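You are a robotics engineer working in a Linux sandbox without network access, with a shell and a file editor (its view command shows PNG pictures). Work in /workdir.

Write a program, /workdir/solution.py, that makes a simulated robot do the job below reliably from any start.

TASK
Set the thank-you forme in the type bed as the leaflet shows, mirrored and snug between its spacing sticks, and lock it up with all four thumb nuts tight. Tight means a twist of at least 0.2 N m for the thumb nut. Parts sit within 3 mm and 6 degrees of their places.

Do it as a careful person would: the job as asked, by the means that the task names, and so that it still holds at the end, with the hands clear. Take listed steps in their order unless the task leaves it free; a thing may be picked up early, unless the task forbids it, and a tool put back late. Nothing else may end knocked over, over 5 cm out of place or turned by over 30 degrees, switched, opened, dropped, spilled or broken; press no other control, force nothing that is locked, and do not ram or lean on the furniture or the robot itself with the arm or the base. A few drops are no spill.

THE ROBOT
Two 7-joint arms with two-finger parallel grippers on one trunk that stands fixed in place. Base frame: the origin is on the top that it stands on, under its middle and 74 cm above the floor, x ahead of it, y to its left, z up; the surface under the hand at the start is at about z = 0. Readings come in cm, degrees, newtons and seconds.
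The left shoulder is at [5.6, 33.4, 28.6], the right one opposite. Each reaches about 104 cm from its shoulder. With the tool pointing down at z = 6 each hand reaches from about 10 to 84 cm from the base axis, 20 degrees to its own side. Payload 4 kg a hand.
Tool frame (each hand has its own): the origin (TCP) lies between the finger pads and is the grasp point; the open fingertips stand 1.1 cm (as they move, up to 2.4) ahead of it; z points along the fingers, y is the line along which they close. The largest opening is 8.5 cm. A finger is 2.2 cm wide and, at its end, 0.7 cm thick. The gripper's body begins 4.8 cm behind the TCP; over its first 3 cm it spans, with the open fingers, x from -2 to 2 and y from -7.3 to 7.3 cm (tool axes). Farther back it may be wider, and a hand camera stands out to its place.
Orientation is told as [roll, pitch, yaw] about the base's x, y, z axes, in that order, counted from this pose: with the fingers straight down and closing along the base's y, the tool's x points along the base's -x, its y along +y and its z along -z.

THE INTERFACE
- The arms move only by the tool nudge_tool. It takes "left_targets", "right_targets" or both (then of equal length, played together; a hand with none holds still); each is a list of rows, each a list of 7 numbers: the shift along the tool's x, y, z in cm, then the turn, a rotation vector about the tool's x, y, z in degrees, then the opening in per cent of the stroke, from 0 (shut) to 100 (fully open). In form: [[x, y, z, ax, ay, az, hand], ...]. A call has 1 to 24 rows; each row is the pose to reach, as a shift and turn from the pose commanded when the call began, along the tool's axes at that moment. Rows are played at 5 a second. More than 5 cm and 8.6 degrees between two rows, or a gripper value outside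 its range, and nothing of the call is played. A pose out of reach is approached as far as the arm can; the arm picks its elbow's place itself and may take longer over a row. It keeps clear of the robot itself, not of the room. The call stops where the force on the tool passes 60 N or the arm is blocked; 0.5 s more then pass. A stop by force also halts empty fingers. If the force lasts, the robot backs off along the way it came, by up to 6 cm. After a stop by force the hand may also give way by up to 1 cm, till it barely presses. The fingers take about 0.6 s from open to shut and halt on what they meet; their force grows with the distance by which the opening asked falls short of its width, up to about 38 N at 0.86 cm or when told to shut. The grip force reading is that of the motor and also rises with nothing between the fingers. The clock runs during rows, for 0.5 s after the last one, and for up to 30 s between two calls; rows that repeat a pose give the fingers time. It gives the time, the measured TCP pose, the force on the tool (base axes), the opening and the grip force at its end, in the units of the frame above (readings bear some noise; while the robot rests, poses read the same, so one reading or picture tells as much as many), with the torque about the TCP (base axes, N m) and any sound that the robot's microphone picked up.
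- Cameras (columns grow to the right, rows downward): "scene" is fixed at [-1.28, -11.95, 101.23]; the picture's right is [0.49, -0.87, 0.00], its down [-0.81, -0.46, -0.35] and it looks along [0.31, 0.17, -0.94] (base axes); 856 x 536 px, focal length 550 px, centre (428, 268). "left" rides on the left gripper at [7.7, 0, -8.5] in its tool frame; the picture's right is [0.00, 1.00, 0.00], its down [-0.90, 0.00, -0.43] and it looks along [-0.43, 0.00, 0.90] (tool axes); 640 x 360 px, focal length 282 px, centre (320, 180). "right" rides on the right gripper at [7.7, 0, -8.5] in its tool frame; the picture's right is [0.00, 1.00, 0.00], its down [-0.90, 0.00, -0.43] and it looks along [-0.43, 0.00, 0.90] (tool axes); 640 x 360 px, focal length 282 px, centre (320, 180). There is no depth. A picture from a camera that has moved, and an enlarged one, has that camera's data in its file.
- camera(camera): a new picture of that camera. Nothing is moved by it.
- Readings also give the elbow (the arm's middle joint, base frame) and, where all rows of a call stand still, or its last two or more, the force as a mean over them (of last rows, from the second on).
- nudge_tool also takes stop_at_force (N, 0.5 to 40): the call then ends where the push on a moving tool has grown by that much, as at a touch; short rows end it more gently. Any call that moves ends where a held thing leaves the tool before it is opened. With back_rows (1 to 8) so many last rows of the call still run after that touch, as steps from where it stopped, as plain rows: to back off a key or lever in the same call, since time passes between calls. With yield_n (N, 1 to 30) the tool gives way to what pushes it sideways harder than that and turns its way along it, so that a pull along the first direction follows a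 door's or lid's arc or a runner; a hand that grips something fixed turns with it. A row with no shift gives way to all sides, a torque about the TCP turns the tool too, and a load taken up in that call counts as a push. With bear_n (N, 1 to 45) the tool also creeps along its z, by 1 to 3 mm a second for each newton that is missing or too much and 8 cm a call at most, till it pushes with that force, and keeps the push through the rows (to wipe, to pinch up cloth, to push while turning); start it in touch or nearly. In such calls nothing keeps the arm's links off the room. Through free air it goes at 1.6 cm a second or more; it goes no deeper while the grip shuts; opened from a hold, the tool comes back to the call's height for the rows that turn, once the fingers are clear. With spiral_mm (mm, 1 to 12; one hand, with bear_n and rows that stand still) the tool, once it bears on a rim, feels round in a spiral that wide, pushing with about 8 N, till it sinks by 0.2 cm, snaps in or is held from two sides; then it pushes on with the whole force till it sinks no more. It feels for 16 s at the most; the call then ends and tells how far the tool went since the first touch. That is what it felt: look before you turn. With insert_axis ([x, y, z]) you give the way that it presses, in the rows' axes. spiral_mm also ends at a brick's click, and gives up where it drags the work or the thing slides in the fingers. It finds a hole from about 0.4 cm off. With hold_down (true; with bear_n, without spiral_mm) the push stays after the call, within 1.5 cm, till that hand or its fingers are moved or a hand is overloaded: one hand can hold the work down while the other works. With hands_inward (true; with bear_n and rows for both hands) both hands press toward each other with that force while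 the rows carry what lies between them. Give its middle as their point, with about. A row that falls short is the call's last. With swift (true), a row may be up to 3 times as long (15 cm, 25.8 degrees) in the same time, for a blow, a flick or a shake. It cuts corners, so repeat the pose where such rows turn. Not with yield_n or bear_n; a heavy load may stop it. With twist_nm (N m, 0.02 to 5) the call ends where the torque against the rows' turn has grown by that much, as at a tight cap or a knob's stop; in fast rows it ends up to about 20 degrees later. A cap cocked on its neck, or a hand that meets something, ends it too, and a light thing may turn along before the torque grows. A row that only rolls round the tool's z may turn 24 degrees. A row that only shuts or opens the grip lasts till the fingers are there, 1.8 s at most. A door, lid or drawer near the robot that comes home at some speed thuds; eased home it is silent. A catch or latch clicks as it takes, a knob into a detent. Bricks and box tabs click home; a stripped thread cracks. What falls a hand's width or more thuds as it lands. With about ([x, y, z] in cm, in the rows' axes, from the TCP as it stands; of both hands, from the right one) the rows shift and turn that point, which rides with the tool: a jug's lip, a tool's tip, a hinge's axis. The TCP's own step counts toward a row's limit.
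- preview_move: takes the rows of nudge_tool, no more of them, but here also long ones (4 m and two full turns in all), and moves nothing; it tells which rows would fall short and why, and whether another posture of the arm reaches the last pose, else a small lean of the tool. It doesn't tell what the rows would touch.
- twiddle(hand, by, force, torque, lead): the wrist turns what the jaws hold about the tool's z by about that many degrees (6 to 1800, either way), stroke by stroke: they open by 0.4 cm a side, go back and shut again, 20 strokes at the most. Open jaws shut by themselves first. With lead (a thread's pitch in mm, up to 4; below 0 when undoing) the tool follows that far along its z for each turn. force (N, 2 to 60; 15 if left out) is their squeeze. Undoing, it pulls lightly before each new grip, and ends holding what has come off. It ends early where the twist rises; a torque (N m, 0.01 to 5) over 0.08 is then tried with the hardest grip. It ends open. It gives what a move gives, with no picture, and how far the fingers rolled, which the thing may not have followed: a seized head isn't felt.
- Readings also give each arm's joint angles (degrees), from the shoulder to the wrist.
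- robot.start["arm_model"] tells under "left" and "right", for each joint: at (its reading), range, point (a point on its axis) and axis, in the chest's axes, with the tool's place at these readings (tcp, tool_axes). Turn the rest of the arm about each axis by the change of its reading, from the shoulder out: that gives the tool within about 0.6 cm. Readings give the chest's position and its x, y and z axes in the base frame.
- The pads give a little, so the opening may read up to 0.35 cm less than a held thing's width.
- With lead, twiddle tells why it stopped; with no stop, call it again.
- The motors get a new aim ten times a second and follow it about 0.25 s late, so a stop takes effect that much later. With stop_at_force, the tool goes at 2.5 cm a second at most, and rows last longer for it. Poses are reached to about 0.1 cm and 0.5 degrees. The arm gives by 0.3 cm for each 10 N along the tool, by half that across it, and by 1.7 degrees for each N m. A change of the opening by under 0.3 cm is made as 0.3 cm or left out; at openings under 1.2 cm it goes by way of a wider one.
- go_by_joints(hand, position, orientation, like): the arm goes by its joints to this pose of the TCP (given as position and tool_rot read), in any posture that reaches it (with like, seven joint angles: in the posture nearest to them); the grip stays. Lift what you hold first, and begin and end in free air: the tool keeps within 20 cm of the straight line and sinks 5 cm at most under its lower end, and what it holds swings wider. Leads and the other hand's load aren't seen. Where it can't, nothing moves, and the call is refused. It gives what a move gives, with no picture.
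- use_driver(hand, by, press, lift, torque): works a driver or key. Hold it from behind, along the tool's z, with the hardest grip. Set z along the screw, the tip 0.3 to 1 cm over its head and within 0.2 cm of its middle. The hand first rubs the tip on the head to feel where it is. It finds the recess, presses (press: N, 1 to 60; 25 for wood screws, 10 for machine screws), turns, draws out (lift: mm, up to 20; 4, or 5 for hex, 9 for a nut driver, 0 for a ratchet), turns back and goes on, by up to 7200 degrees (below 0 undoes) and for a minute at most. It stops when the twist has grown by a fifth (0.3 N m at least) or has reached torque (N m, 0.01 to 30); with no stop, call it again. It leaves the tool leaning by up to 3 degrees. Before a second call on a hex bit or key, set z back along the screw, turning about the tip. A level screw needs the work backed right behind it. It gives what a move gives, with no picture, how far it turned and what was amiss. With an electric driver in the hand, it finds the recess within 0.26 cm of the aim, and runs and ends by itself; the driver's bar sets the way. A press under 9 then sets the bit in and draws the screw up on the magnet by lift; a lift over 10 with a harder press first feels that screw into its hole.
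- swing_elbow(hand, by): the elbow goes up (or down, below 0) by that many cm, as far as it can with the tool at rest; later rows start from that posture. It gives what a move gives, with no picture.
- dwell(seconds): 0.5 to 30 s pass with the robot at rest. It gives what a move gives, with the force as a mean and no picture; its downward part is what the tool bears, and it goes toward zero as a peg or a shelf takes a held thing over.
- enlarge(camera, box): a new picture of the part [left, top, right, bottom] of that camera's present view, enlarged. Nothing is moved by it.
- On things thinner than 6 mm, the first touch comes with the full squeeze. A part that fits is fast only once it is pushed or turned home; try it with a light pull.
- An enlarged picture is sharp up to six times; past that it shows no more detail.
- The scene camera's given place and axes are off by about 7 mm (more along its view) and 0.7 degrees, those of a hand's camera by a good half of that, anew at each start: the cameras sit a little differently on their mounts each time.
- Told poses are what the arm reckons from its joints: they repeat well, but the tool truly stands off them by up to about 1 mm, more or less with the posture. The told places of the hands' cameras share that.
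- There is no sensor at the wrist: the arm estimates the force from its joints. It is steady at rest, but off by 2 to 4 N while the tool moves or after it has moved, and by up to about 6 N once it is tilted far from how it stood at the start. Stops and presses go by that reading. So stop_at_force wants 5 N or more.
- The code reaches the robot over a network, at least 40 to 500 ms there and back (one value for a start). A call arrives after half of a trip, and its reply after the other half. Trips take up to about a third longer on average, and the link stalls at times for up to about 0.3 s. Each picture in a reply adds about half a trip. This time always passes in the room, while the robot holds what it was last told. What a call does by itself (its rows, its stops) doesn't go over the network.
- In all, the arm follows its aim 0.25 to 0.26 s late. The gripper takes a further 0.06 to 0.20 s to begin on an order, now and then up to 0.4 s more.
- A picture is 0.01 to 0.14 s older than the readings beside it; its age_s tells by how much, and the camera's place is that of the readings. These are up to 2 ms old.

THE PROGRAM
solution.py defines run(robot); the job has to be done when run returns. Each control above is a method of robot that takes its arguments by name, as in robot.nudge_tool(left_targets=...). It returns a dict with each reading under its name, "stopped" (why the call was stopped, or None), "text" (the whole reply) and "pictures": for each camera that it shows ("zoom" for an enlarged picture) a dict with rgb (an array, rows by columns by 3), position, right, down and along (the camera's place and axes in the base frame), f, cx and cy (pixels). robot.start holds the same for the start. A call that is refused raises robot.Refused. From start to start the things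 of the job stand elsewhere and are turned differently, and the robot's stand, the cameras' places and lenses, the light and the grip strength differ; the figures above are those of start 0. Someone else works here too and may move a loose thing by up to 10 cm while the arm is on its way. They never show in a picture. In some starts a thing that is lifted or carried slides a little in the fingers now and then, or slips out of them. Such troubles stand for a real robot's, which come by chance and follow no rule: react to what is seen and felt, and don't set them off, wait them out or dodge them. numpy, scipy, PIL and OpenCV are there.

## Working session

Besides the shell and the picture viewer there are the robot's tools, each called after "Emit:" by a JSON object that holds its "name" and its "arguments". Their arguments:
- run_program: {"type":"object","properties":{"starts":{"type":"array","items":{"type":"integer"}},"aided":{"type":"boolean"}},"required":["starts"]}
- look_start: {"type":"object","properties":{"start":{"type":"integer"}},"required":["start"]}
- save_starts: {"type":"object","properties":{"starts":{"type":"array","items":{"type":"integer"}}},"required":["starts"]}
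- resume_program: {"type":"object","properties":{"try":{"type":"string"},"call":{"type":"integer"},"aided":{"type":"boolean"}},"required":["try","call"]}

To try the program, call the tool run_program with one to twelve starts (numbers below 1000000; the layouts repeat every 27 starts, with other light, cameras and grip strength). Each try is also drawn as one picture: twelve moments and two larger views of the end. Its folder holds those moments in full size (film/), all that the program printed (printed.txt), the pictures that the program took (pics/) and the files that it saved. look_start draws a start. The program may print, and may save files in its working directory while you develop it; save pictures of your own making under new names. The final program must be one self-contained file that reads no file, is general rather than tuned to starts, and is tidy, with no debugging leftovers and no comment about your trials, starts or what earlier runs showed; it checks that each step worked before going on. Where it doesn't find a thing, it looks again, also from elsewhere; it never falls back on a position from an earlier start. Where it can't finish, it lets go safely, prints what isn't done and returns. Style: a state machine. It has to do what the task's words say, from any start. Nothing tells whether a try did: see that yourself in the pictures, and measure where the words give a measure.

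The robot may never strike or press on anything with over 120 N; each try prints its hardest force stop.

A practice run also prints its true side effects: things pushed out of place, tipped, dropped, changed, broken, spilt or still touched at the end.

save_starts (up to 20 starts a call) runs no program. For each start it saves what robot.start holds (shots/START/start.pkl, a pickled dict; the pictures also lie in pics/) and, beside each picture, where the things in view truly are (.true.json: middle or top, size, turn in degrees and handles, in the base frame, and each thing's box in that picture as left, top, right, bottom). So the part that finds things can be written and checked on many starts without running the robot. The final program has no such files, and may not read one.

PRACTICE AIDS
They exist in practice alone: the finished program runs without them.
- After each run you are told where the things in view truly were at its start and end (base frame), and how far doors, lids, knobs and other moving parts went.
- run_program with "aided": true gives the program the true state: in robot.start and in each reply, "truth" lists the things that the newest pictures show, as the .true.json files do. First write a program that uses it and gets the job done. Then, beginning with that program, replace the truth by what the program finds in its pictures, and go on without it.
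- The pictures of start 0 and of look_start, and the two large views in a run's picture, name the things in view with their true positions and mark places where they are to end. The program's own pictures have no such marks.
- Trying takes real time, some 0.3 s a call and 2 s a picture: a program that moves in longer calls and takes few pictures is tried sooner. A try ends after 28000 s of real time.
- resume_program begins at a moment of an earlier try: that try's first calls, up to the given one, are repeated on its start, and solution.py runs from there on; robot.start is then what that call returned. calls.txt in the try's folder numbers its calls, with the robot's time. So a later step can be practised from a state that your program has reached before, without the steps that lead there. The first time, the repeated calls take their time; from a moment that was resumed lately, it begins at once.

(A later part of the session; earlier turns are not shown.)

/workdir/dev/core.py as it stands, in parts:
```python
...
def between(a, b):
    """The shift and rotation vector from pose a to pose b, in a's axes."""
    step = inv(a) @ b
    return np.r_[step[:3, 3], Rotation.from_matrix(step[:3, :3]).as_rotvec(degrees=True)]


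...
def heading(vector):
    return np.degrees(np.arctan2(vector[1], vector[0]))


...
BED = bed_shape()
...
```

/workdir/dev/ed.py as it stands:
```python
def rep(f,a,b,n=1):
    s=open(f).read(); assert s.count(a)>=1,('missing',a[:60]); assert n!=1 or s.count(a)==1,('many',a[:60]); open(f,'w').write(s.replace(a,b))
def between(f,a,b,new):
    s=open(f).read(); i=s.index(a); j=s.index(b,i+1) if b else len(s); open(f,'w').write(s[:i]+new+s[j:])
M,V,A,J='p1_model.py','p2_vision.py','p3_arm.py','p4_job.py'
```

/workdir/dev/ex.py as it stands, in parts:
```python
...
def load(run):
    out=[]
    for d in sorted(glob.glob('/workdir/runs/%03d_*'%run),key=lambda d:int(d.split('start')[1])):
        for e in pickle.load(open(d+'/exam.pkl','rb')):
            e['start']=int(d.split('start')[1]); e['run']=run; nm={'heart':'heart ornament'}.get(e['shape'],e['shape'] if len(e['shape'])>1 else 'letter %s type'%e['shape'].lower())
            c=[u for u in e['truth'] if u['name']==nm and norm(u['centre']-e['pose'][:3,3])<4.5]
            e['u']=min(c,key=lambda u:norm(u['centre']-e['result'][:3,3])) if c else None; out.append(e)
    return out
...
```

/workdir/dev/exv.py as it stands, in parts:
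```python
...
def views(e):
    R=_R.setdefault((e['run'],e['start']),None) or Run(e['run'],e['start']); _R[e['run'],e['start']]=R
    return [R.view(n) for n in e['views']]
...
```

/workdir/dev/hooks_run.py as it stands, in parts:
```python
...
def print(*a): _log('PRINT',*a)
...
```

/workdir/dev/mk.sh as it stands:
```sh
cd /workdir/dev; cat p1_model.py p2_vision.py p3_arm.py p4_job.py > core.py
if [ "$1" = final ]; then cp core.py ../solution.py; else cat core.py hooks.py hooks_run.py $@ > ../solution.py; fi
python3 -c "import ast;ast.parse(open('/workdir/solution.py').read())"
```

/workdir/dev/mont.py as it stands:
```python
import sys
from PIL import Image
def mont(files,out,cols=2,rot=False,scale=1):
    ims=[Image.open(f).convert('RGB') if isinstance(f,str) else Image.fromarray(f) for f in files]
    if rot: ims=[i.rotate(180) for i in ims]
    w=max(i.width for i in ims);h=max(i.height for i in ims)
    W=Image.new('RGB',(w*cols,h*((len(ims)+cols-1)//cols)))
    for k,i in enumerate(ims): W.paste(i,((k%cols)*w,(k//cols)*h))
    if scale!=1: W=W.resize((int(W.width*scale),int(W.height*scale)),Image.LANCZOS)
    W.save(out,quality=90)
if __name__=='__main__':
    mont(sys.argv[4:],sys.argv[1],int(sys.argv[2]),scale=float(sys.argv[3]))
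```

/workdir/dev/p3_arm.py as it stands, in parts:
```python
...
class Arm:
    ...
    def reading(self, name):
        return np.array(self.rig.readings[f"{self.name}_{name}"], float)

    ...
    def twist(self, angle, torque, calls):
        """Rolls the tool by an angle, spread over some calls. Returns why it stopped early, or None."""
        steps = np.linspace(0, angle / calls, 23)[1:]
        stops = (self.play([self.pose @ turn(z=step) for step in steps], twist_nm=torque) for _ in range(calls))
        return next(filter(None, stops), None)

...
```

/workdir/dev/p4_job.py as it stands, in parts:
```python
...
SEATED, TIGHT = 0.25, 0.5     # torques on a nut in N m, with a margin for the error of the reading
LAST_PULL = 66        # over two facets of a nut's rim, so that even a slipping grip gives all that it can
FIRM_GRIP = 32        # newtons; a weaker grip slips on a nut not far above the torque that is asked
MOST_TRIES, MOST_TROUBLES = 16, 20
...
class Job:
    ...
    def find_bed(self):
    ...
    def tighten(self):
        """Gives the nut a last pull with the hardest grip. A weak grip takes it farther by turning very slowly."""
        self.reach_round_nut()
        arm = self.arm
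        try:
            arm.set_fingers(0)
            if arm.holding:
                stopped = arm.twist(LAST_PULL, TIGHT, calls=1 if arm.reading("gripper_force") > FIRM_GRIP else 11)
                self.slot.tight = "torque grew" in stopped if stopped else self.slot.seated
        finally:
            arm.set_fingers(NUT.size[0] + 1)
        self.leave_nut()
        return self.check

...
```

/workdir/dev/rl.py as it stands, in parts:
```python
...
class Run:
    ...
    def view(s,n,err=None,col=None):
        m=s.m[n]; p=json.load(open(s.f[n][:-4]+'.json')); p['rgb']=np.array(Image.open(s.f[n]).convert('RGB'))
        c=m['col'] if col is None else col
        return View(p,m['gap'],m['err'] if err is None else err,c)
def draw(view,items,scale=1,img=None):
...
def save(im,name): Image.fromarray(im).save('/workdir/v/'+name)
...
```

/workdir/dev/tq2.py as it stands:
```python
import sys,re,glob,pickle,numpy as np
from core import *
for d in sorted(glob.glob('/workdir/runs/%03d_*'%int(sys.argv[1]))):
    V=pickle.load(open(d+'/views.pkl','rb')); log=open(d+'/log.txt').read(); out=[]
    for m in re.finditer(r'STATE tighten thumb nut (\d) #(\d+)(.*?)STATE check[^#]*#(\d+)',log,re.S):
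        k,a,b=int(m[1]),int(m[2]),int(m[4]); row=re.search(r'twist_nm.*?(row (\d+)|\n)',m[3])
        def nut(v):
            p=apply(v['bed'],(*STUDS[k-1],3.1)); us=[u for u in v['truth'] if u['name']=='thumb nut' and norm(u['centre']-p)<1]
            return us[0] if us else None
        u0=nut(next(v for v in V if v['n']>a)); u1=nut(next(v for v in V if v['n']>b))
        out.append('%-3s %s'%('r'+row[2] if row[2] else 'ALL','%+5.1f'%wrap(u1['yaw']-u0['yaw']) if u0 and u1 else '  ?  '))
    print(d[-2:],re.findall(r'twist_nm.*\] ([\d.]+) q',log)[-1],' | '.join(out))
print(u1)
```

```bash
cd /workdir/dev; sh mk.sh final; cat ../runs/031_start59/log.txt | sed 's/np.float64//g' | cut -c1-300
```

```text
{'name': 'thumb nut', 'centre': [55.0, 27.3, 3.1], 'size': [2.5, 2.5, 1.6], 'yaw': -33.0, 'tilt': 0, 'foot_top_z': [2.3, 3.9]}
loosen [-31.0, -29.0, -3.0]
yaw [-4, -5, -6, -8, -9, -10, -12, -13, -14, -15, -16, -17, -19, -20, -21, -22, -24, -25, -26, -27, -27, -28, -29, -29, -29, -30, -30, -30, -30, -30, -30, -30, -30, -30, -30, -30, -30, -30, -30, -30, -30, -31, -31, -31, -32]
M [10, 16, 9, 10, 13, 17, 19, 18, 16, 12, 14, 21, 17, 16, 19, 21, 28, 27, 21, 25, 28, 25, 24, 30, 35, 30, 21, 24, 21, 24, 36, 25, 14, 13, 19, 14, 12, 8, 20, 22, 21, 25, 28, 35, 42]
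loosen [-30.0, -30.0, -3.0]
yaw [-4, -5, -7, -8, -9, -11, -12, -13, -14, -16, -17, -18, -19, -21, -21, -23, -23, -25, -26, -27, -28, -28, -29, -29, -29, -29, -30, -30, -30, -30, -30, -30, -30, -30, -30, -30, -30, -30, -30, -30, -30, -30, -31, -31, -31]
M [8, 14, 14, 21, 11, 13, 15, 23, 27, 19, 21, 16, 11, 11, 12, 11, 23, 23, 28, 20, 25, 32, 24, 28, 26, 32, 30, 25, 34, 26, 21, 17, 19, 18, 14, 20, 7, 15, 20, 13, 17, 18, 26, 25, 19]
loosen [-30.0, -2.0]
yaw [-4, -5, -7, -8, -9, -11, -12, -14, -15, -16, -17, -18, -20, -21, -22, -23, -24, -25, -26, -27, -28, -28, -29, -29, -29, -29, -30, -30, -30, -30, -30, -30, -30, -30, -30, -30, -30, -30, -30, -30, -30, -30, -31, -31, -31]
M [9, 3, 9, 4, 10, 13, 12, 15, 7, 12, 13, 27, 21, 19, 20, 18, 19, 22, 24, 32, 26, 26, 22, 27, 22, 15, 26, 20, 20, 20, 20, 11, 12, 20, 7, 17, -1, 7, 20, 19, 31, 32, 33, 33, 38]
fast -32.0 slow -36.0
```

```bash
cd /workdir/dev; cat > e11.py <<'EOF'
from ed import *
rep(J,'''                stopped = arm.twist(LAST_PULL, TIGHT, calls=1 if arm.reading("gripper_force") > FIRM_GRIP else 11)
''','''                weakness = max(0.0, FIRM_GRIP - float(arm.reading("gripper_force")))
                stopped = arm.twist(LAST_PULL, TIGHT, calls=1 + int(1.5 * weakness))
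''')
rep(J,"FIRM_GRIP = 32 ","FIRM_GRIP = 35 ")
EOF
python3 e11.py; sh mk.sh; grep -n "FIRM_GRIP" p4_job.py; python3 dry.py 3 | cut -c1-200; mkdir -p old24; cp p?_*.py old24/
```

```text
129:FIRM_GRIP = 35        # newtons; a weaker grip slips on a nut not far above the torque that is asked
828:                weakness = max(0.0, FIRM_GRIP - float(arm.reading("gripper_force")))
3 [6, 6] rows 8405 minc 0.7@2068 up 0.21@256 t22 park [35.0, -28.0] ick:r5 bar:l25>25 nut:l30>30 nut:l10>10 nut:l15>15
```

Emit:
{"name": "run_program", "arguments": {"starts": [71,59,54,60,63,64,68,72], "aided": true}}

```text
start 71: the program ran to its end; ended at 2609 s after 873 calls; force stops 0; side effects: none; picture: runs/032_start71/film.png
truly, at the start (base frame, cm): spacing stick middle [18.2, -18.2, 0.7], turned -126.0 degrees; letter t type middle [36.9, 29.8, 1.7], turned -94.0 degrees; letter h type middle [44.8, 41.2, 1.7], turned 86.0 degrees; letter a type middle [29.4, 24.3, 1.7], turned -91.0 degrees; letter n type middle [30.4, 36.3, 1.7], turned -94.0 degrees; letter k type middle [43.4, 23.2, 1.7], turned 84.0 degrees; spacing stick middle [25.2, -27.2, 0.7], turned -94.0 degrees; heart ornament middle [37.8, 41.7, 1.7], turned -98.0 degrees; letter y type middle [44.3, 35.2, 1.7], turned -94.0 degrees; letter o type middle [29.9, 30.3, 1.7], turned -92.0 degrees; letter u type middle [36.4, 23.8, 1.7], turned 86.0 degrees; heart ornament middle [30.8, 42.3, 1.7], turned 90.0 degrees; spacing stick middle [30.6, -21.1, 0.7], turned -73.0 degrees; lock bar middle [40.6, -19.0, 0.7], turned -131.0 degrees; lock bar middle [54.0, -33.9, 0.7], turned -11.0 degrees; thumb nut middle [27.0, -38.6, 0.8], turned -86.0 degrees
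truly, at the end (base frame, cm): spacing stick middle [36.4, -2.1, 1.7], turned -90.0 degrees; letter t type middle [38.7, -7.4, 2.2], turned -90.0 degrees; letter h type middle [38.7, -4.9, 2.2], turned -90.0 degrees; letter a type middle [38.7, -2.1, 2.2], turned -90.0 degrees; letter n type middle [38.7, 0.5, 2.2], turned -90.0 degrees; letter k type middle [38.7, 3.0, 2.2], turned -90.0 degrees; spacing stick middle [31.8, -2.1, 1.7], turned -90.0 degrees; heart ornament middle [34.1, -7.5, 2.2], turned -90.0 degrees; letter y type middle [34.1, -5.0, 2.2], turned -90.0 degrees; letter o type middle [34.1, -2.3, 2.2], turned -90.0 degrees; letter u type middle [34.1, 0.6, 2.2], turned -90.0 degrees; heart ornament middle [34.1, 3.3, 2.2], turned -90.0 degrees; spacing stick middle [41.0, -2.1, 1.7], turned -90.0 degrees; lock bar middle [36.4, 7.1, 1.7], turned -180.0 degrees; lock bar middle [28.5, -2.0, 1.7], turned -90.0 degrees; thumb nut middle [33.1, 8.2, 3.1], turned 29.0 degrees

start 59: the program ran to its end; ended at 2880 s after 801 calls; force stops 0; side effects: none; picture: runs/032_start59/film.png
truly, at the start (base frame, cm): spacing stick middle [21.5, 20.7, 0.7], turned -121.0 degrees; letter t type middle [58.7, 51.2, 1.7], turned -155.0 degrees; letter h type middle [72.5, 49.9, 1.7], turned 25.0 degrees; letter a type middle [50.3, 55.0, 1.7], turned -152.0 degrees; letter n type middle [61.2, 60.0, 1.7], turned -155.0 degrees; letter k type middle [56.2, 42.3, 1.7], turned 23.0 degrees; spacing stick middle [21.3, 14.2, 0.7], turned -135.0 degrees; heart ornament middle [69.5, 56.2, 1.7], turned -159.0 degrees; letter y type middle [67.0, 47.4, 1.7], turned -155.0 degrees; letter o type middle [55.7, 57.5, 1.7], turned -153.0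 degrees; letter u type middle [53.2, 48.6, 1.7], turned 25.0 degrees; heart ornament middle [66.6, 62.6, 1.7], turned 29.0 degrees; spacing stick middle [26.8, 12.1, 0.7], turned -136.0 degrees; lock bar middle [29.2, 32.0, 0.7], turned -129.0 degrees; lock bar middle [19.0, -14.9, 0.7], turned 147.0 degrees; thumb nut middle [27.1, 5.4, 0.8], turned -124.0 degrees
truly, at the end (base frame, cm): spacing stick middle [45.5, 22.2, 1.7], turned -135.0 degrees; letter t type middle [43.3, 16.8, 2.2], turned -135.0 degrees; letter h type middle [45.2, 18.6, 2.2], turned -135.0 degrees; letter a type middle [47.1, 20.6, 2.2], turned -135.0 degrees; letter n type middle [48.9, 22.4, 2.2], turned -135.0 degrees; letter k type middle [50.8, 24.2, 2.2], turned -135.0 degrees; spacing stick middle [42.3, 25.5, 1.7], turned -135.0 degrees; heart ornament middle [40.0, 20.0, 2.2], turned -135.0 degrees; letter y type middle [41.9, 21.8, 2.2], turned -135.0 degrees; letter o type middle [43.7, 23.7, 2.2], turned -135.0 degrees; letter u type middle [45.7, 25.7, 2.2], turned -135.0 degrees; heart ornament middle [47.7, 27.6, 2.2], turned -135.0 degrees; spacing stick middle [48.8, 19.0, 1.7], turned 45.0 degrees; lock bar middle [51.9, 28.7, 1.7], turned 135.0 degrees; lock bar middle [40.0, 27.9, 1.7], turned -135.0 degrees; thumb nut middle [55.0, 27.3, 3.1], turned 17.0 degrees

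start 54: the program ran to its end; ended at 1852 s after 657 calls; force stops 0; side effects: none; picture: runs/032_start54/film.png
truly, at the start (base frame, cm): spacing stick middle [21.5, -13.6, 0.7], turned -115.0 degrees; letter t type middle [33.3, 30.8, 1.7], turned -89.0 degrees; letter h type middle [40.1, 42.9, 1.7], turned 91.0 degrees; letter a type middle [26.4, 24.7, 1.7], turned -86.0 degrees; letter n type middle [26.2, 36.7, 1.7], turned -89.0 degrees; letter k type middle [40.4, 24.9, 1.7], turned 89.0 degrees; spacing stick middle [29.7, -19.1, 0.7], turned -78.0 degrees; heart ornament middle [33.1, 42.8, 1.7], turned -93.0 degrees; letter y type middle [40.2, 36.9, 1.7], turned -89.0 degrees; letter o type middle [26.3, 30.7, 1.7], turned -87.0 degrees; letter u type middle [33.4, 24.8, 1.7], turned 91.0 degrees; heart ornament middle [26.1, 42.7, 1.7], turned 95.0 degrees; spacing stick middle [39.3, -14.9, 0.7], turned -105.0 degrees; lock bar middle [50.0, -9.5, 0.7], turned 177.0 degrees; lock bar middle [50.8, -23.0, 0.7], turned 60.0 degrees; thumb nut middle [21.1, -22.9, 0.8], turned -74.0 degrees
truly, at the end (base frame, cm): spacing stick middle [36.8, 2.9, 1.7], turned -90.0 degrees; letter t type middle [43.7, -2.4, 2.2], turned -90.0 degrees; letter h type middle [43.7, 0.2, 2.2], turned -90.0 degrees; letter a type middle [43.7, 2.9, 2.2], turned -90.0 degrees; letter n type middle [43.7, 5.6, 2.2], turned -90.0 degrees; letter k type middle [43.7, 8.1, 2.2], turned -90.0 degrees; spacing stick middle [41.4, 2.9, 1.7], turned -90.0 degrees; heart ornament middle [39.1, -2.5, 2.2], turned -90.0 degrees; letter y type middle [39.1, 0.1, 2.2], turned -90.0 degrees; letter o type middle [39.1, 2.7, 2.2], turned -90.0 degrees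; letter u type middle [39.1, 5.6, 2.2], turned -90.0 degrees; heart ornament middle [39.1, 8.3, 2.2], turned -90.0 degrees; spacing stick middle [46.0, 2.9, 1.7], turned -90.0 degrees; lock bar middle [41.4, 12.0, 1.7], turned 179.0 degrees; lock bar middle [33.6, 2.9, 1.7], turned -90.0 degrees; thumb nut middle [38.2, 13.2, 3.1], turned -53.0 degrees

start 60: the program ran to its end; ended at 2045 s after 685 calls; force stops 0; side effects: none; picture: runs/032_start60/film.png
truly, at the start (base frame, cm): spacing stick middle [17.5, 17.2, 0.7], turned -106.0 degrees; letter t type middle [53.6, 44.9, 1.7], turned -135.0 degrees; letter h type middle [67.0, 48.6, 1.7], turned 45.0 degrees; letter a type middle [44.4, 45.6, 1.7], turned -132.0 degrees; letter n type middle [52.9, 54.1, 1.7], turned -135.0 degrees; letter k type middle [54.4, 35.7, 1.7], turned 43.0 degrees; spacing stick middle [23.9, 12.2, 0.7], turned -150.0 degrees; heart ornament middle [62.1, 53.5, 1.7], turned -139.0 degrees; letter y type middle [62.8, 44.3, 1.7], turned -135.0 degrees; letter o type middle [48.6, 49.8, 1.7], turned -133.0 degrees; letter u type middle [49.4, 40.7, 1.7], turned 45.0 degrees; heart ornament middle [57.1, 58.4, 1.7], turned 49.0 degrees; spacing stick middle [30.0, 5.0, 0.7], turned 58.0 degrees; lock bar middle [25.8, 31.2, 0.7], turned 75.0 degrees; lock bar middle [36.9, -6.5, 0.7], turned -95.0 degrees; thumb nut middle [8.7, 10.4, 0.8], turned -135.0 degrees
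truly, at the end (base frame, cm): spacing stick middle [42.3, 18.4, 1.7], turned -135.0 degrees; letter t type middle [43.3, 9.8, 2.2], turned -135.0 degrees; letter h type middle [45.1, 11.6, 2.2], turned -135.0 degrees; letter a type middle [47.1, 13.5, 2.2], turned -135.0 degrees; letter n type middle [48.9, 15.3, 2.2], turned -135.0 degrees; letter k type middle [50.8, 17.2, 2.2], turned -135.0 degrees; spacing stick middle [45.5, 15.2, 1.7], turned -135.0 degrees; heart ornament middle [40.0, 13.0, 2.2], turned -135.0 degrees; letter y type middle [41.8, 14.8, 2.2], turned -135.0 degrees; letter o type middle [43.7, 16.6, 2.2], turned -135.0 degrees; letter u type middle [45.7, 18.6, 2.2], turned -135.0 degrees; heart ornament middle [47.7, 20.5, 2.2], turned -135.0 degrees; spacing stick middle [48.8, 11.9, 1.7], turned -135.0 degrees; lock bar middle [52.0, 21.6, 1.7], turned 135.0 degrees; lock bar middle [40.0, 20.7, 1.7], turned -135.0 degrees; thumb nut middle [41.4, 23.8, 3.1], turned -102.0 degrees

start 63: the program ran to its end; ended at 1831 s after 666 calls; force stops 1, the hardest at 68 N; side effects: none; picture: runs/032_start63/film.png
truly, at the start (base frame, cm): spacing stick middle [28.5, 30.0, 0.7], turned -160.0 degrees; letter t type middle [67.6, 41.5, 1.7], turned -136.0 degrees; letter h type middle [81.1, 44.9, 1.7], turned 44.0 degrees; letter a type middle [58.4, 42.3, 1.7], turned -133.0 degrees; letter n type middle [67.0, 50.7, 1.7], turned -136.0 degrees; letter k type middle [68.2, 32.3, 1.7], turned 42.0 degrees; spacing stick middle [30.3, 21.0, 0.7], turned -134.0 degrees; heart ornament middle [76.2, 49.9, 1.7], turned -140.0 degrees; letter y type middle [76.8, 40.7, 1.7], turned -136.0 degrees; letter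 o type middle [62.7, 46.5, 1.7], turned -134.0 degrees; letter u type middle [63.3, 37.3, 1.7], turned 44.0 degrees; heart ornament middle [71.3, 54.9, 1.7], turned 48.0 degrees; spacing stick middle [29.5, 12.2, 0.7], turned -156.0 degrees; lock bar middle [44.9, 8.8, 0.7], turned 152.0 degrees; lock bar middle [41.5, -0.7, 0.7], turned -52.0 degrees; thumb nut middle [17.8, 7.0, 0.8], turned 155.0 degrees
truly, at the end (base frame, cm): spacing stick middle [49.3, 25.5, 1.7], turned -135.0 degrees; letter t type middle [50.4, 16.8, 2.2], turned -135.0 degrees; letter h type middle [52.2, 18.6, 2.2], turned -135.0 degrees; letter a type middle [54.2, 20.6, 2.2], turned -135.0 degrees; letter n type middle [56.0, 22.4, 2.2], turned -135.0 degrees; letter k type middle [57.8, 24.3, 2.2], turned -135.0 degrees; spacing stick middle [55.8, 19.0, 1.7], turned -135.0 degrees; heart ornament middle [47.1, 20.0, 2.2], turned -135.0 degrees; letter y type middle [48.9, 21.8, 2.2], turned -135.0 degrees; letter o type middle [50.8, 23.7, 2.2], turned -135.0 degrees; letter u type middle [52.8, 25.7, 2.2], turned -135.0 degrees; heart ornament middle [54.7, 27.6, 2.2], turned -135.0 degrees; spacing stick middle [52.6, 22.2, 1.7], turned -135.0 degrees; lock bar middle [59.0, 28.7, 1.7], turned 135.0 degrees; lock bar middle [47.0, 27.8, 1.7], turned -135.0 degrees; thumb nut middle [43.9, 26.4, 3.1], turned -129.0 degrees

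start 64: the program ran to its end; ended at 1832 s after 700 calls; force stops 0; side effects: none; picture: runs/032_start64/film.png
truly, at the start (base frame, cm): spacing stick middle [19.6, 29.9, 0.7], turned -97.0 degrees; letter t type middle [64.4, 47.4, 1.7], turned -164.0 degrees; letter h type middle [77.9, 44.0, 1.7], turned 16.0 degrees; letter a type middle [56.7, 52.4, 1.7], turned -161.0 degrees; letter n type middle [68.2, 55.8, 1.7], turned -164.0 degrees; letter k type middle [60.6, 39.0, 1.7], turned 14.0 degrees; spacing stick middle [20.4, 13.9, 0.7], turned -167.0 degrees; heart ornament middle [75.9, 50.7, 1.7], turned -168.0 degrees; letter y type middle [72.1, 42.3, 1.7], turned -164.0 degrees; letter o type middle [62.4, 54.1, 1.7], turned -162.0 degrees; letter u type middle [58.6, 45.7, 1.7], turned 16.0 degrees; heart ornament middle [74.0, 57.4, 1.7], turned 20.0 degrees; spacing stick middle [24.5, 7.0, 0.7], turned -127.0 degrees; lock bar middle [40.5, 6.1, 0.7], turned -8.0 degrees; lock bar middle [26.8, -19.4, 0.7], turned 40.0 degrees; thumb nut middle [11.1, 0.4, 0.8], turned -88.0 degrees
truly, at the end (base frame, cm): spacing stick middle [49.0, 18.7, 1.7], turned -135.0 degrees; letter t type middle [46.9, 13.3, 2.2], turned -135.0 degrees; letter h type middle [48.7, 15.1, 2.2], turned -135.0 degrees; letter a type middle [50.7, 17.1, 2.2], turned -135.0 degrees; letter n type middle [52.5, 18.9, 2.2], turned -135.0 degrees; letter k type middle [54.4, 20.8, 2.2], turned -135.0 degrees; spacing stick middle [52.3, 15.5, 1.7], turned 45.0 degrees; heart ornament middle [43.6, 16.5, 2.2], turned -135.0 degrees; letter y type middle [45.4, 18.3, 2.2], turned -135.0 degrees; letter o type middle [47.3, 20.2, 2.2], turned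 -135.0 degrees; letter u type middle [49.3, 22.2, 2.2], turned -135.0 degrees; heart ornament middle [51.2, 24.1, 2.2], turned -135.0 degrees; spacing stick middle [45.8, 21.9, 1.7], turned 45.0 degrees; lock bar middle [55.4, 25.2, 1.7], turned 135.0 degrees; lock bar middle [43.4, 24.2, 1.7], turned -135.0 degrees; thumb nut middle [40.4, 22.8, 3.1], turned -117.0 degrees

start 68: the program ran to its end; ended at 2253 s after 702 calls; force stops 0; side effects: none; picture: runs/032_start68/film.png
truly, at the start (base frame, cm): spacing stick middle [16.3, 29.2, 0.7], turned -158.0 degrees; letter t type middle [51.1, 50.4, 1.7], turned -142.0 degrees; letter h type middle [64.9, 52.2, 1.7], turned 38.0 degrees; letter a type middle [42.1, 52.2, 1.7], turned -139.0 degrees; letter n type middle [51.6, 59.6, 1.7], turned -142.0 degrees; letter k type middle [50.6, 41.2, 1.7], turned 36.0 degrees; spacing stick middle [17.2, 19.6, 0.7], turned -125.0 degrees; heart ornament middle [60.6, 57.7, 1.7], turned -146.0 degrees; letter y type middle [60.1, 48.5, 1.7], turned -142.0 degrees; letter o type middle [46.8, 55.9, 1.7], turned -140.0 degrees; letter u type middle [46.4, 46.7, 1.7], turned 38.0 degrees; heart ornament middle [56.3, 63.2, 1.7], turned 42.0 degrees; spacing stick middle [21.4, 12.8, 0.7], turned -131.0 degrees; lock bar middle [34.7, 1.8, 0.7], turned 45.0 degrees; lock bar middle [33.2, 36.9, 0.7], turned -65.0 degrees; thumb nut middle [7.3, 7.3, 0.8], turned -170.0 degrees
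truly, at the end (base frame, cm): spacing stick middle [38.7, 22.0, 1.7], turned -135.0 degrees; letter t type middle [39.8, 13.3, 2.2], turned -135.0 degrees; letter h type middle [41.6, 15.1, 2.2], turned -135.0 degrees; letter a type middle [43.6, 17.1, 2.2], turned -135.0 degrees; letter n type middle [45.4, 18.9, 2.2], turned -135.0 degrees; letter k type middle [47.2, 20.8, 2.2], turned -135.0 degrees; spacing stick middle [41.9, 18.7, 1.7], turned -135.0 degrees; heart ornament middle [36.5, 16.5, 2.2], turned -135.0 degrees; letter y type middle [38.3, 18.3, 2.2], turned -135.0 degrees; letter o type middle [40.2, 20.2, 2.2], turned -135.0 degrees; letter u type middle [42.2, 22.2, 2.2], turned -135.0 degrees; heart ornament middle [44.1, 24.1, 2.2], turned -135.0 degrees; spacing stick middle [45.2, 15.5, 1.7], turned -135.0 degrees; lock bar middle [36.4, 24.2, 1.7], turned -135.0 degrees; lock bar middle [48.4, 25.2, 1.7], turned 135.0 degrees; thumb nut middle [33.3, 22.8, 3.1], turned -81.0 degrees

start 72: the program ran to its end; ended at 2112 s after 696 calls; force stops 0; side effects: none; picture: runs/032_start72/film.png
truly, at the start (base frame, cm): spacing stick middle [20.5, -17.3, 0.7], turned -60.0 degrees; letter t type middle [38.5, 30.9, 1.7], turned -88.0 degrees; letter h type middle [45.2, 43.1, 1.7], turned 92.0 degrees; letter a type middle [31.7, 24.7, 1.7], turned -85.0 degrees; letter n type middle [31.4, 36.7, 1.7], turned -88.0 degrees; letter k type middle [45.7, 25.1, 1.7], turned 90.0 degrees; spacing stick middle [40.1, -13.8, 0.7], turned -75.0 degrees; heart ornament middle [38.2, 42.9, 1.7], turned -92.0 degrees; letter y type middle [45.4, 37.1, 1.7], turned -88.0 degrees; letter o type middle [31.5, 30.7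, 1.7], turned -86.0 degrees; letter u type middle [38.7, 24.9, 1.7], turned 92.0 degrees; heart ornament middle [31.2, 42.7, 1.7], turned 96.0 degrees; spacing stick middle [33.7, -17.0, 0.7], turned -79.0 degrees; lock bar middle [47.3, -16.3, 0.7], turned -82.0 degrees; lock bar middle [38.9, -45.2, 0.7], turned 71.0 degrees; thumb nut middle [18.4, -32.7, 0.8], turned 159.0 degrees
truly, at the end (base frame, cm): spacing stick middle [36.8, 2.9, 1.7], turned -90.0 degrees; letter a type middle [43.7, 2.9, 2.2], turned -90.0 degrees; letter n type middle [43.7, 5.5, 2.2], turned -90.0 degrees; letter k type middle [43.7, 8.1, 2.2], turned -90.0 degrees; spacing stick middle [46.0, 2.9, 1.7], turned -90.0 degrees; letter o type middle [39.1, 2.7, 2.2], turned -90.0 degrees; letter u type middle [39.1, 5.6, 2.2], turned -90.0 degrees; heart ornament middle [39.1, 8.3, 2.2], turned -90.0 degrees; spacing stick middle [41.4, 2.9, 1.7], turned -90.0 degrees; lock bar middle [41.4, 12.0, 1.7], turned -180.0 degrees; lock bar middle [33.6, 2.9, 1.7], turned -90.0 degrees; thumb nut middle [32.4, 6.1, 3.1], turned -7.0 degrees; thumb nut middle [44.6, 13.2, 3.1], turned -60.0 degrees; thumb nut middle [38.2, 13.2, 3.1], turned -13.0 degrees; letter e type middle [38.4, 36.9, 1.7], turned -88.0 degrees; type case middle [38.5, 33.9, 0.7], turned -88.0 degrees
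```

```bash
cd /workdir/dev; sh mk.sh final; python3 sm.py 32; python3 tq2.py 32 | cut -c1-120; grep -n -B8 -A8 -i "force on\|passed 60\|overload" ../runs/032_start63/log.txt | cut -c1-230 | head -50
```

```text
54 nut4#601:apcnkwtkIF! 
     {'The forme is set and locked up.': 1, 'END real 2084': 1}
59 stick3#384:apc!RSapcduk side#437:Iapcdapcbk nut1#498:apc!RSapcdaapcdapcnkwtk nut4#726:apcnkwtkIF! 
     {'carry: the part has slipped out of the fingers': 2, 'The forme is set and locked up.': 1, 'END real 3994': 1}
60 side#419:Iapcdapcbk nut3#570:apcdapcnkwtk nut4#626:apcnkwtkIF! 
     {'The forme is set and locked up.': 1, 'END real 2687': 1}
63 #0:fC!RfCV nut4#604:apcnkwtkIF! 
     {'calibrate: the force on the tool passed its limit at 68 N (the reading': 1, 'The forme is set and locked up.': 1, 'END real 2544': 1}
64 stick1#78:aSapcduk K1#224:Sapcdapsk nut4#636:apcdapcnkwtkIF! 
     {'The forme is set and locked up.': 1, 'END real 2137': 1}
68 nut4#633:apcnkwtkIF! 
     {'The forme is set and locked up.': 1, 'END real 3287': 1}
71 #0:fCLV Y2#319:aSapcdapsk foot#513:apc!RSapcbk nut2#613:apcdapcnkwtk nut3#687:apcdaapcdapcnkwtk nut4#772:apc!RSapcnkwtkIF! 
     {'carry: the part has slipped out of the fingers': 2, 'The forme is set and locked up.': 1, 'END real 3746': 1}
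72 #0:fCLV A1#171:Sapcdapsk nut4#631:apcdapcnkwtkIF! 
     {'The forme is set and locked up.': 1, 'END real 2267': 1}
54 40.8 r7    ?   | r5   -2.0 | r3    ?   | r11   ?  
59 23.9 ALL  -5.0 | ALL   ?   | ALL   ?   | ALL   ?  
60 31.5 ALL   ?   | ALL   ?   | ALL  -8.0 | ALL   ?  
63 29.8 ALL   ?   | ALL   ?   | ALL   ?   | ALL  -8.0
64 36.3 r21   ?   | ALL   ?   | r6    ?   | ALL  -5.0
68 23.9 ALL   ?   | ALL   ?   | ALL   ?   | ALL  -9.0
71 21.7 ALL   ?   | ALL  -6.0 | ALL   ?   | ALL   ?  
72 38.1 r8    ?   | ALL   ?   | r9    ?   | ALL  -5.0
{'name': 'thumb nut', 'centre': [32.4, -0.3, 3.1], 'size': [2.5, 2.5, 1.6], 'yaw': 29.0, 'tilt': 0, 'foot_top_z': [2.3, 
3-STATE find_leaflet  #1 real 0
4-   #3 nudge l n15  [42.83,43.38,18.69] [-0.1,0.1,-93.7] [0.2,0.4,1.2] 8.51 q [  0 109  53 -70] t5  
5-   #4 nudge l n14  [34.94,32.97,13.0] [-0.1,0.0,-179.6] [0.1,-0.3,0.2] 8.51 q [-22 129  37 -12] t9  
6-   #5 nudge r n14  [44.34,-39.71,21.38] [0.1,0.1,-70.1] [-0.2,-0.9,-0.6] 8.51 q [ 24 106  59 129] t12  
7-   #6 nudge r n14  [15.93,-60.31,13.09] [0.1,-0.1,-140.0] [-0.7,-0.3,0.9] 8.51 q [ 48 131  39 134] t15  
8-   #8 nudge l n5  [33.2,23.12,13.06] [0.2,0.1,159.8] [0.1,1.1,0.0] 8.51 q [-29 129  37 -14] t18  
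9-   #9 nudge r n3  [15.96,-60.32,13.09] [0.1,-0.1,-139.9] [-0.6,-0.3,0.9] 8.51 q [ 48 131  39 134] t20  
10-STATE calibrate  #9 real 14
11:   #10 nudge r n13  [21.63,-60.4,13.84] [3.1,1.1,-129.0] [-2.1,1.7,3.6] 7.84 q [ 43 128  39 138] t21 stopped in row 5 (right hand): the force on the tool passed its limit at 68 N (the reading {'stops so far': '1, the hardest at
12:PRINT calibrate: stopped in row 5 (right hand): the force on the tool passed its limit at 68 N (the readings are from after the stop); the commanded pose is now the measured one
13-STATE recover  #10 real 14
14-   #11 dwell r n0 {'seconds': 1} [21.57,-60.41,13.7] [1.7,0.6,-128.1] [-1.3,1.6,1.0] 7.68 q [ 43 127  40 137] t23  {'stops so far': '1, the hardest at 68 N'}
15-   #12 nudge r n3  [21.33,-60.16,13.48] [1.5,0.7,-128.3] [-4.6,2.6,-3.3] 8.35 q [ 43 128  40 137] t24  {'stops so far': '1, the hardest at 68 N'}
16-STATE find_bed  #12 real 16
17-   #13 look left f282
18-   #14 look right f282
19-   #15 nudge l n12  [33.1,21.67,24.06] [5.4,-3.5,-131.7] [1.4,-0.1,0.0] 8.51 q [-22 119  56 -62] t27  {'stops so far': '1, the hardest at 68 N'}
20-   #16 nudge l n11  [33.23,20.34,34.04] [-0.2,-12.0,-72.5] [-0.7,0.0,-0.8] 8.51 q [ -20  107   74 -115] t30  {'stops so far': '1, the hardest at 68 N'}
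--
933-  fit measure_hold thumb nut [0.01, -0.05, -0.06, -0.0, -0.04, 0.0] q0.98
934-  fit measure_hold thumb nut [-0.03, -0.05, -0.0, -0.01, -0.04, 0.0] q0.98
935- hold thumb nut (61.99 27.46 5.44 y-135.1 t0.0) q0.00 
936-   #478 look left f402
937-  fit look_at_bed bed [-0.01, 0.06, 0.01, -0.0, 0.0, -0.02] q0.65
938-  fit look_at_bed bed [-0.01, 0.06, 0.02, -0.0, 0.0, -0.05] q0.69
939-STATE start_nut thumb nut 1 #478 real 632
940-   #479 nudge l n5 {'stop_at_force': 10} [62.14,27.24,6.62] [0.0,0.1,165.3] [1.1,-0.6,-0.1] 2.53 q [10 79 53 16] t758  {'stops so far': '1, the hardest at 68 N'}
941:   #480 nudge l n8 {'stop_at_force': 10} [62.15,27.28,5.7] [0.1,0.1,164.8] [0.0,-0.2,0.2] 2.53 q [10 80 52 16] t760 stopped in row 8 (left hand): the force on the tool changed by as much as was asked; the c {'stops so far': '1
942-   #481 nudge l n3  [62.15,27.28,5.7] [0.1,0.1,164.8] [0.1,-0.1,0.4] 2.91 q [10 80 52 16] t762  {'stops so far': '1, the hardest at 68 N'}
943-   #482 nudge l n7  [62.12,27.3,13.73] [0.1,0.1,164.8] [0.6,-0.3,-1.4] 2.91 q [10 75 62 15] t764  {'stops so far': '1, the hardest at 68 N'}
944-STATE check thumb nut 1 #482 real 640
945-   #483 look left f392
946-  fit look_at_bed bed [-0.0, -0.03, 0.0, 0.0, -0.0, 0.04] q0.76
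947-   #484 look left f906
948-  fit sees_placed thumb nut [0.03, -0.0, 0.61, -0.01, 0.0, -0.02] q0.97
949-  fit sees_placed thumb nut [0.03, -0.0, 0.01, -0.01, 0.0, -0.02] q0.97
```

View /workdir/runs/032_start72/film.png

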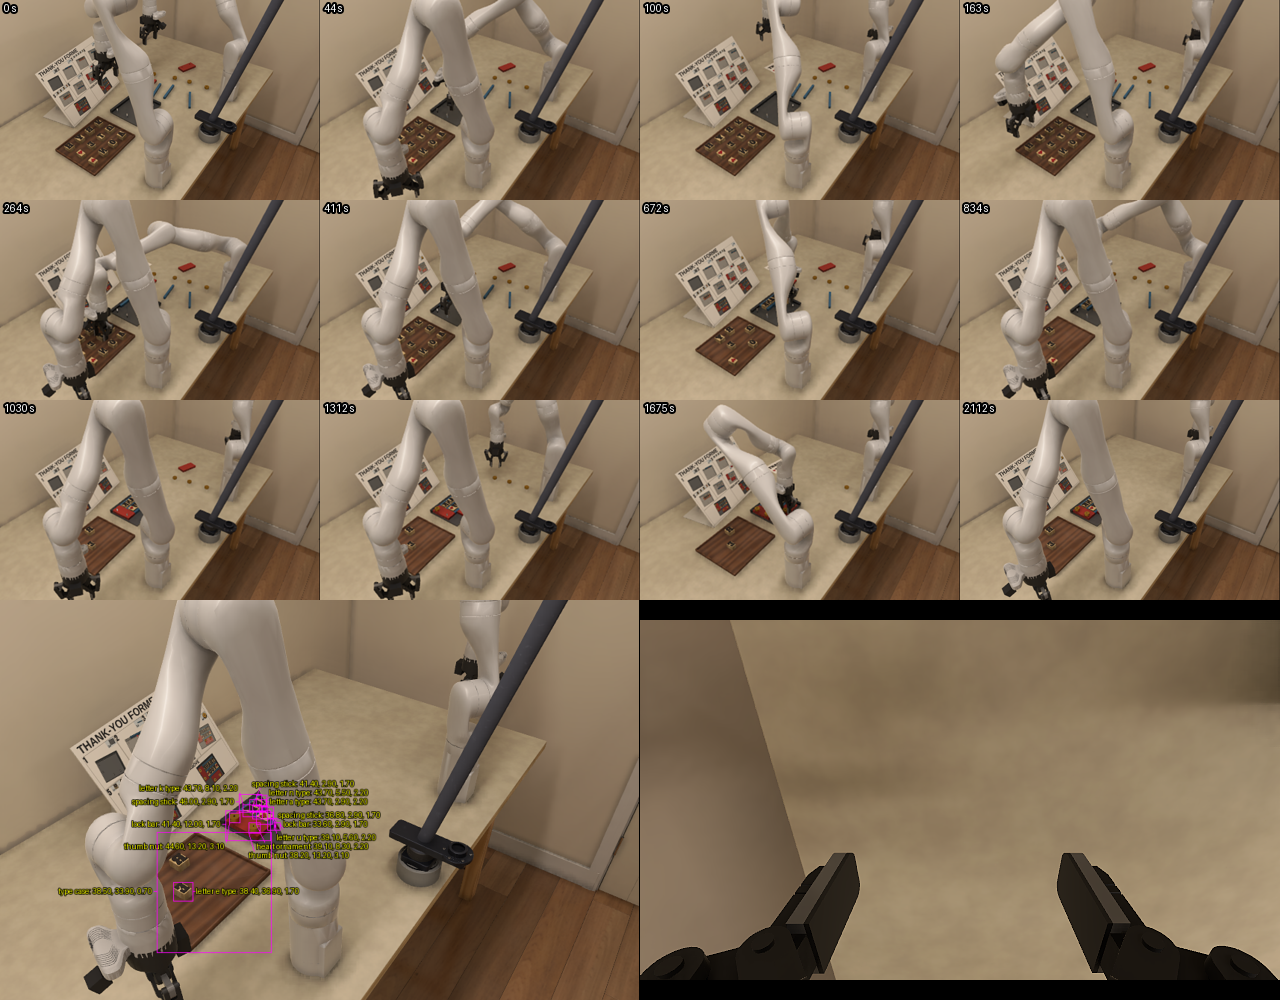

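```bash
cd /workdir/dev; sed -n 1,45p ../runs/032_start63/log.txt | grep -v nudge | cut -c1-150; grep -E "^ (leaflet|bed) " ../runs/032_start63/log.txt | cut -c1-100; ls ../runs/032_start63/pics | head -24 | grep png | tr '\n' ' '; cd ../runs/032_start63/pics; python3 /workdir/dev/mont.py /workdir/v/a.png 3 0.7 $(ls *.png | head -9)
```

```text
STATE find_bed  #0 real 0
   #1 look left f282
STATE find_leaflet  #1 real 0
STATE calibrate  #9 real 14
PRINT calibrate: stopped in row 5 (right hand): the force on the tool passed its limit at 68 N (the readings are from after the stop); the commanded p
STATE recover  #10 real 14
   #11 dwell r n0 {'seconds': 1} [21.57,-60.41,13.7] [1.7,0.6,-128.1] [-1.3,1.6,1.0] 7.68 q [ 43 127  40 137] t23  {'stops so far': '1, the hardest at
STATE find_bed  #12 real 16
   #13 look left f282
   #14 look right f282
   #17 look left f282
STATE find_leaflet  #17 real 20
STATE calibrate  #23 real 29
   #26 look right f402
   #28 look right f350
   #30 look right f384
   #32 look right f320
   #34 look right f326
   #36 swing r n0 {'by': 30} [41.63,24.68,20.24] [-5.7,-5.8,97.6] [-0.6,-1.0,-1.5] 8.51 q [   9   48   74 -138] t62  {'stops so far': '1, the hardest 
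   #37 look right f408
  fit calibrate bed [0.21, -1.02, 0.0, -0.0, 0.01, -0.24, -0.16, -0.0, 0.3, -0.05, -0.39, -0.75] q0.83
 leaflet (11.70 -10.80 0.00 y-2.0 t30.0) 0.9521564289927482
 bed (51.64 13.96 0.00 y45.0 t0.0) ([-0.29, -0.84, -0.03, -0.19, 0.16, 0.22], array([ 0.12,  0.  , -
000_left.png 000_right.png 000_scene.png 001_left.png 002_scene.png 009_scene.png 016_left.png 017_right.png 021_left.png 022_scene.png 026_scene.png 032_zoom.png 
```

View /workdir/v/a.png

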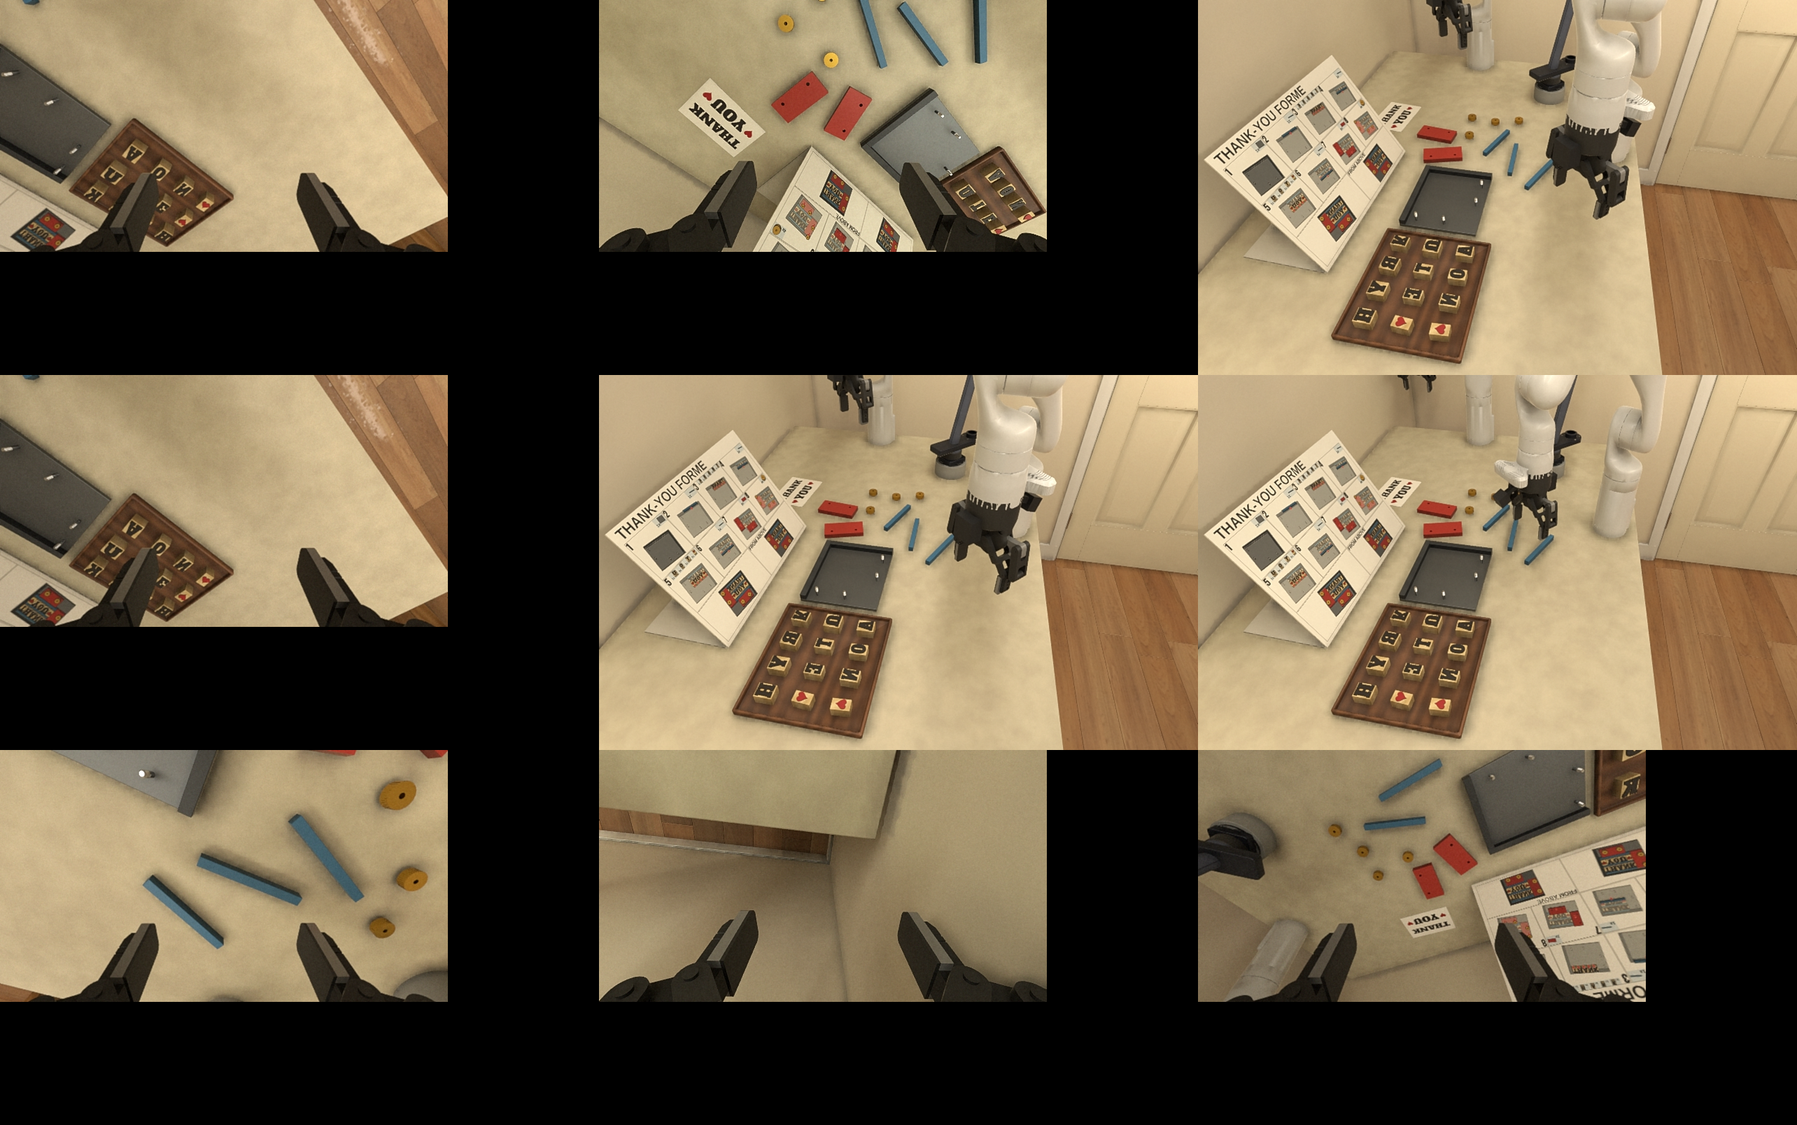

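```bash
cd /workdir/dev; cat > l5.py <<'EOF'
from rl import *
import re
for d in sorted(glob.glob('/workdir/runs/0[123]*/views.pkl')):
    V=pickle.load(open(d,'rb')); beds=[(v['n'],v['bed']) for v in V if v.get('bed') is not None]
    if len(beds)<15: continue
    e=between(beds[14][1],beds[0][1]); k=sum(v['bed'] is None for v in V)
    if abs(e[5])>3 or norm(e[:2])>2 or k>2: print(d[14:-10],k,e[[0,1,5]].round(1))
r=Run(32,63); v=r.view(1); b=find_bed(v); print(b[:2,3],heading(b[:,0]))
save(draw(v,[(BED,b)],2),'a.png')
EOF
python3 l5.py
```

```text
012_start1 3 [ 0.1  0.3 -0.7]
012_start4 5 [-0.1 -0.3  0.2]
012_start5 16 [ 0.1  0.5 -0. ]
013_start1 3 [ 0.1  0.3 -0.6]
013_start10 3 [-0.1 -0.3  0.1]
013_start11 3 [0.1 0.1 0.2]
013_start4 3 [-0.1 -0.3  0.3]
013_start5 3 [0.1 0.5 0. ]
014_start1 3 [ 0.1  0.3 -0.5]
014_start10 3 [-0.1 -0.3  0.2]
014_start13 3 [-0.  -0.6  0.6]
014_start15 7 [-0.3 -0.2  0.3]
014_start16 4 [ 0.3  0.3 -0.1]
014_start17 3 [0.7 0.3 0.1]
019_start27 3 [ 0.2  0.4 -0.2]
019_start29 3 [-0.3  0.1 -0.1]
019_start31 3 [ 0.2 -0.4  0.3]
019_start33 3 [-0.   0.3 -0. ]
019_start35 3 [ 0.5  0.1 -0.1]
020_start17 3 [0.7 0.3 0.1]
020_start33 3 [-0.   0.3 -0.1]
020_start35 3 [ 0.5  0.1 -0.3]
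021_start11 3 [0.1 0.1 0.2]
021_start4 3 [-0.1 -0.3  0.3]
021_start40 3 [-0.7 -0.4 -0.4]
021_start42 7 [-0.4  0.1 -0.1]
021_start43 3 [-0.1 -0.4  0.4]
021_start44 3 [ 0.9 -0.1  0.2]
021_start45 3 [-0.2  0.2  0.7]
021_start46 3 [ 0.  -0.   0.6]
023_start35 3 [ 0.5  0.1 -0.3]
023_start4 3 [-0.1 -0.3  0.3]
023_start46 3 [ 0.1 -0.   0.6]
024_start35 3 [ 0.5  0.1 -0.2]
024_start4 3 [-0.1 -0.3  0.2]
024_start46 3 [-0.  -0.   0.5]
024_start55 3 [ 0.3  0.3 -0.2]
024_start67 3 [ 0.1 -0.2 -0.3]
024_start69 7 [-0.1 -0.2 -0.2]
024_start71 3 [ 0.5 -0.   0. ]
032_start60 3 [ 0.2  0.4 -0.2]
032_start63 3 [ 19.8  14.9 179.8]
032_start71 3 [ 0.5 -0.  -0. ]
[55.11407626 38.52258037] -135.19859673927226
```

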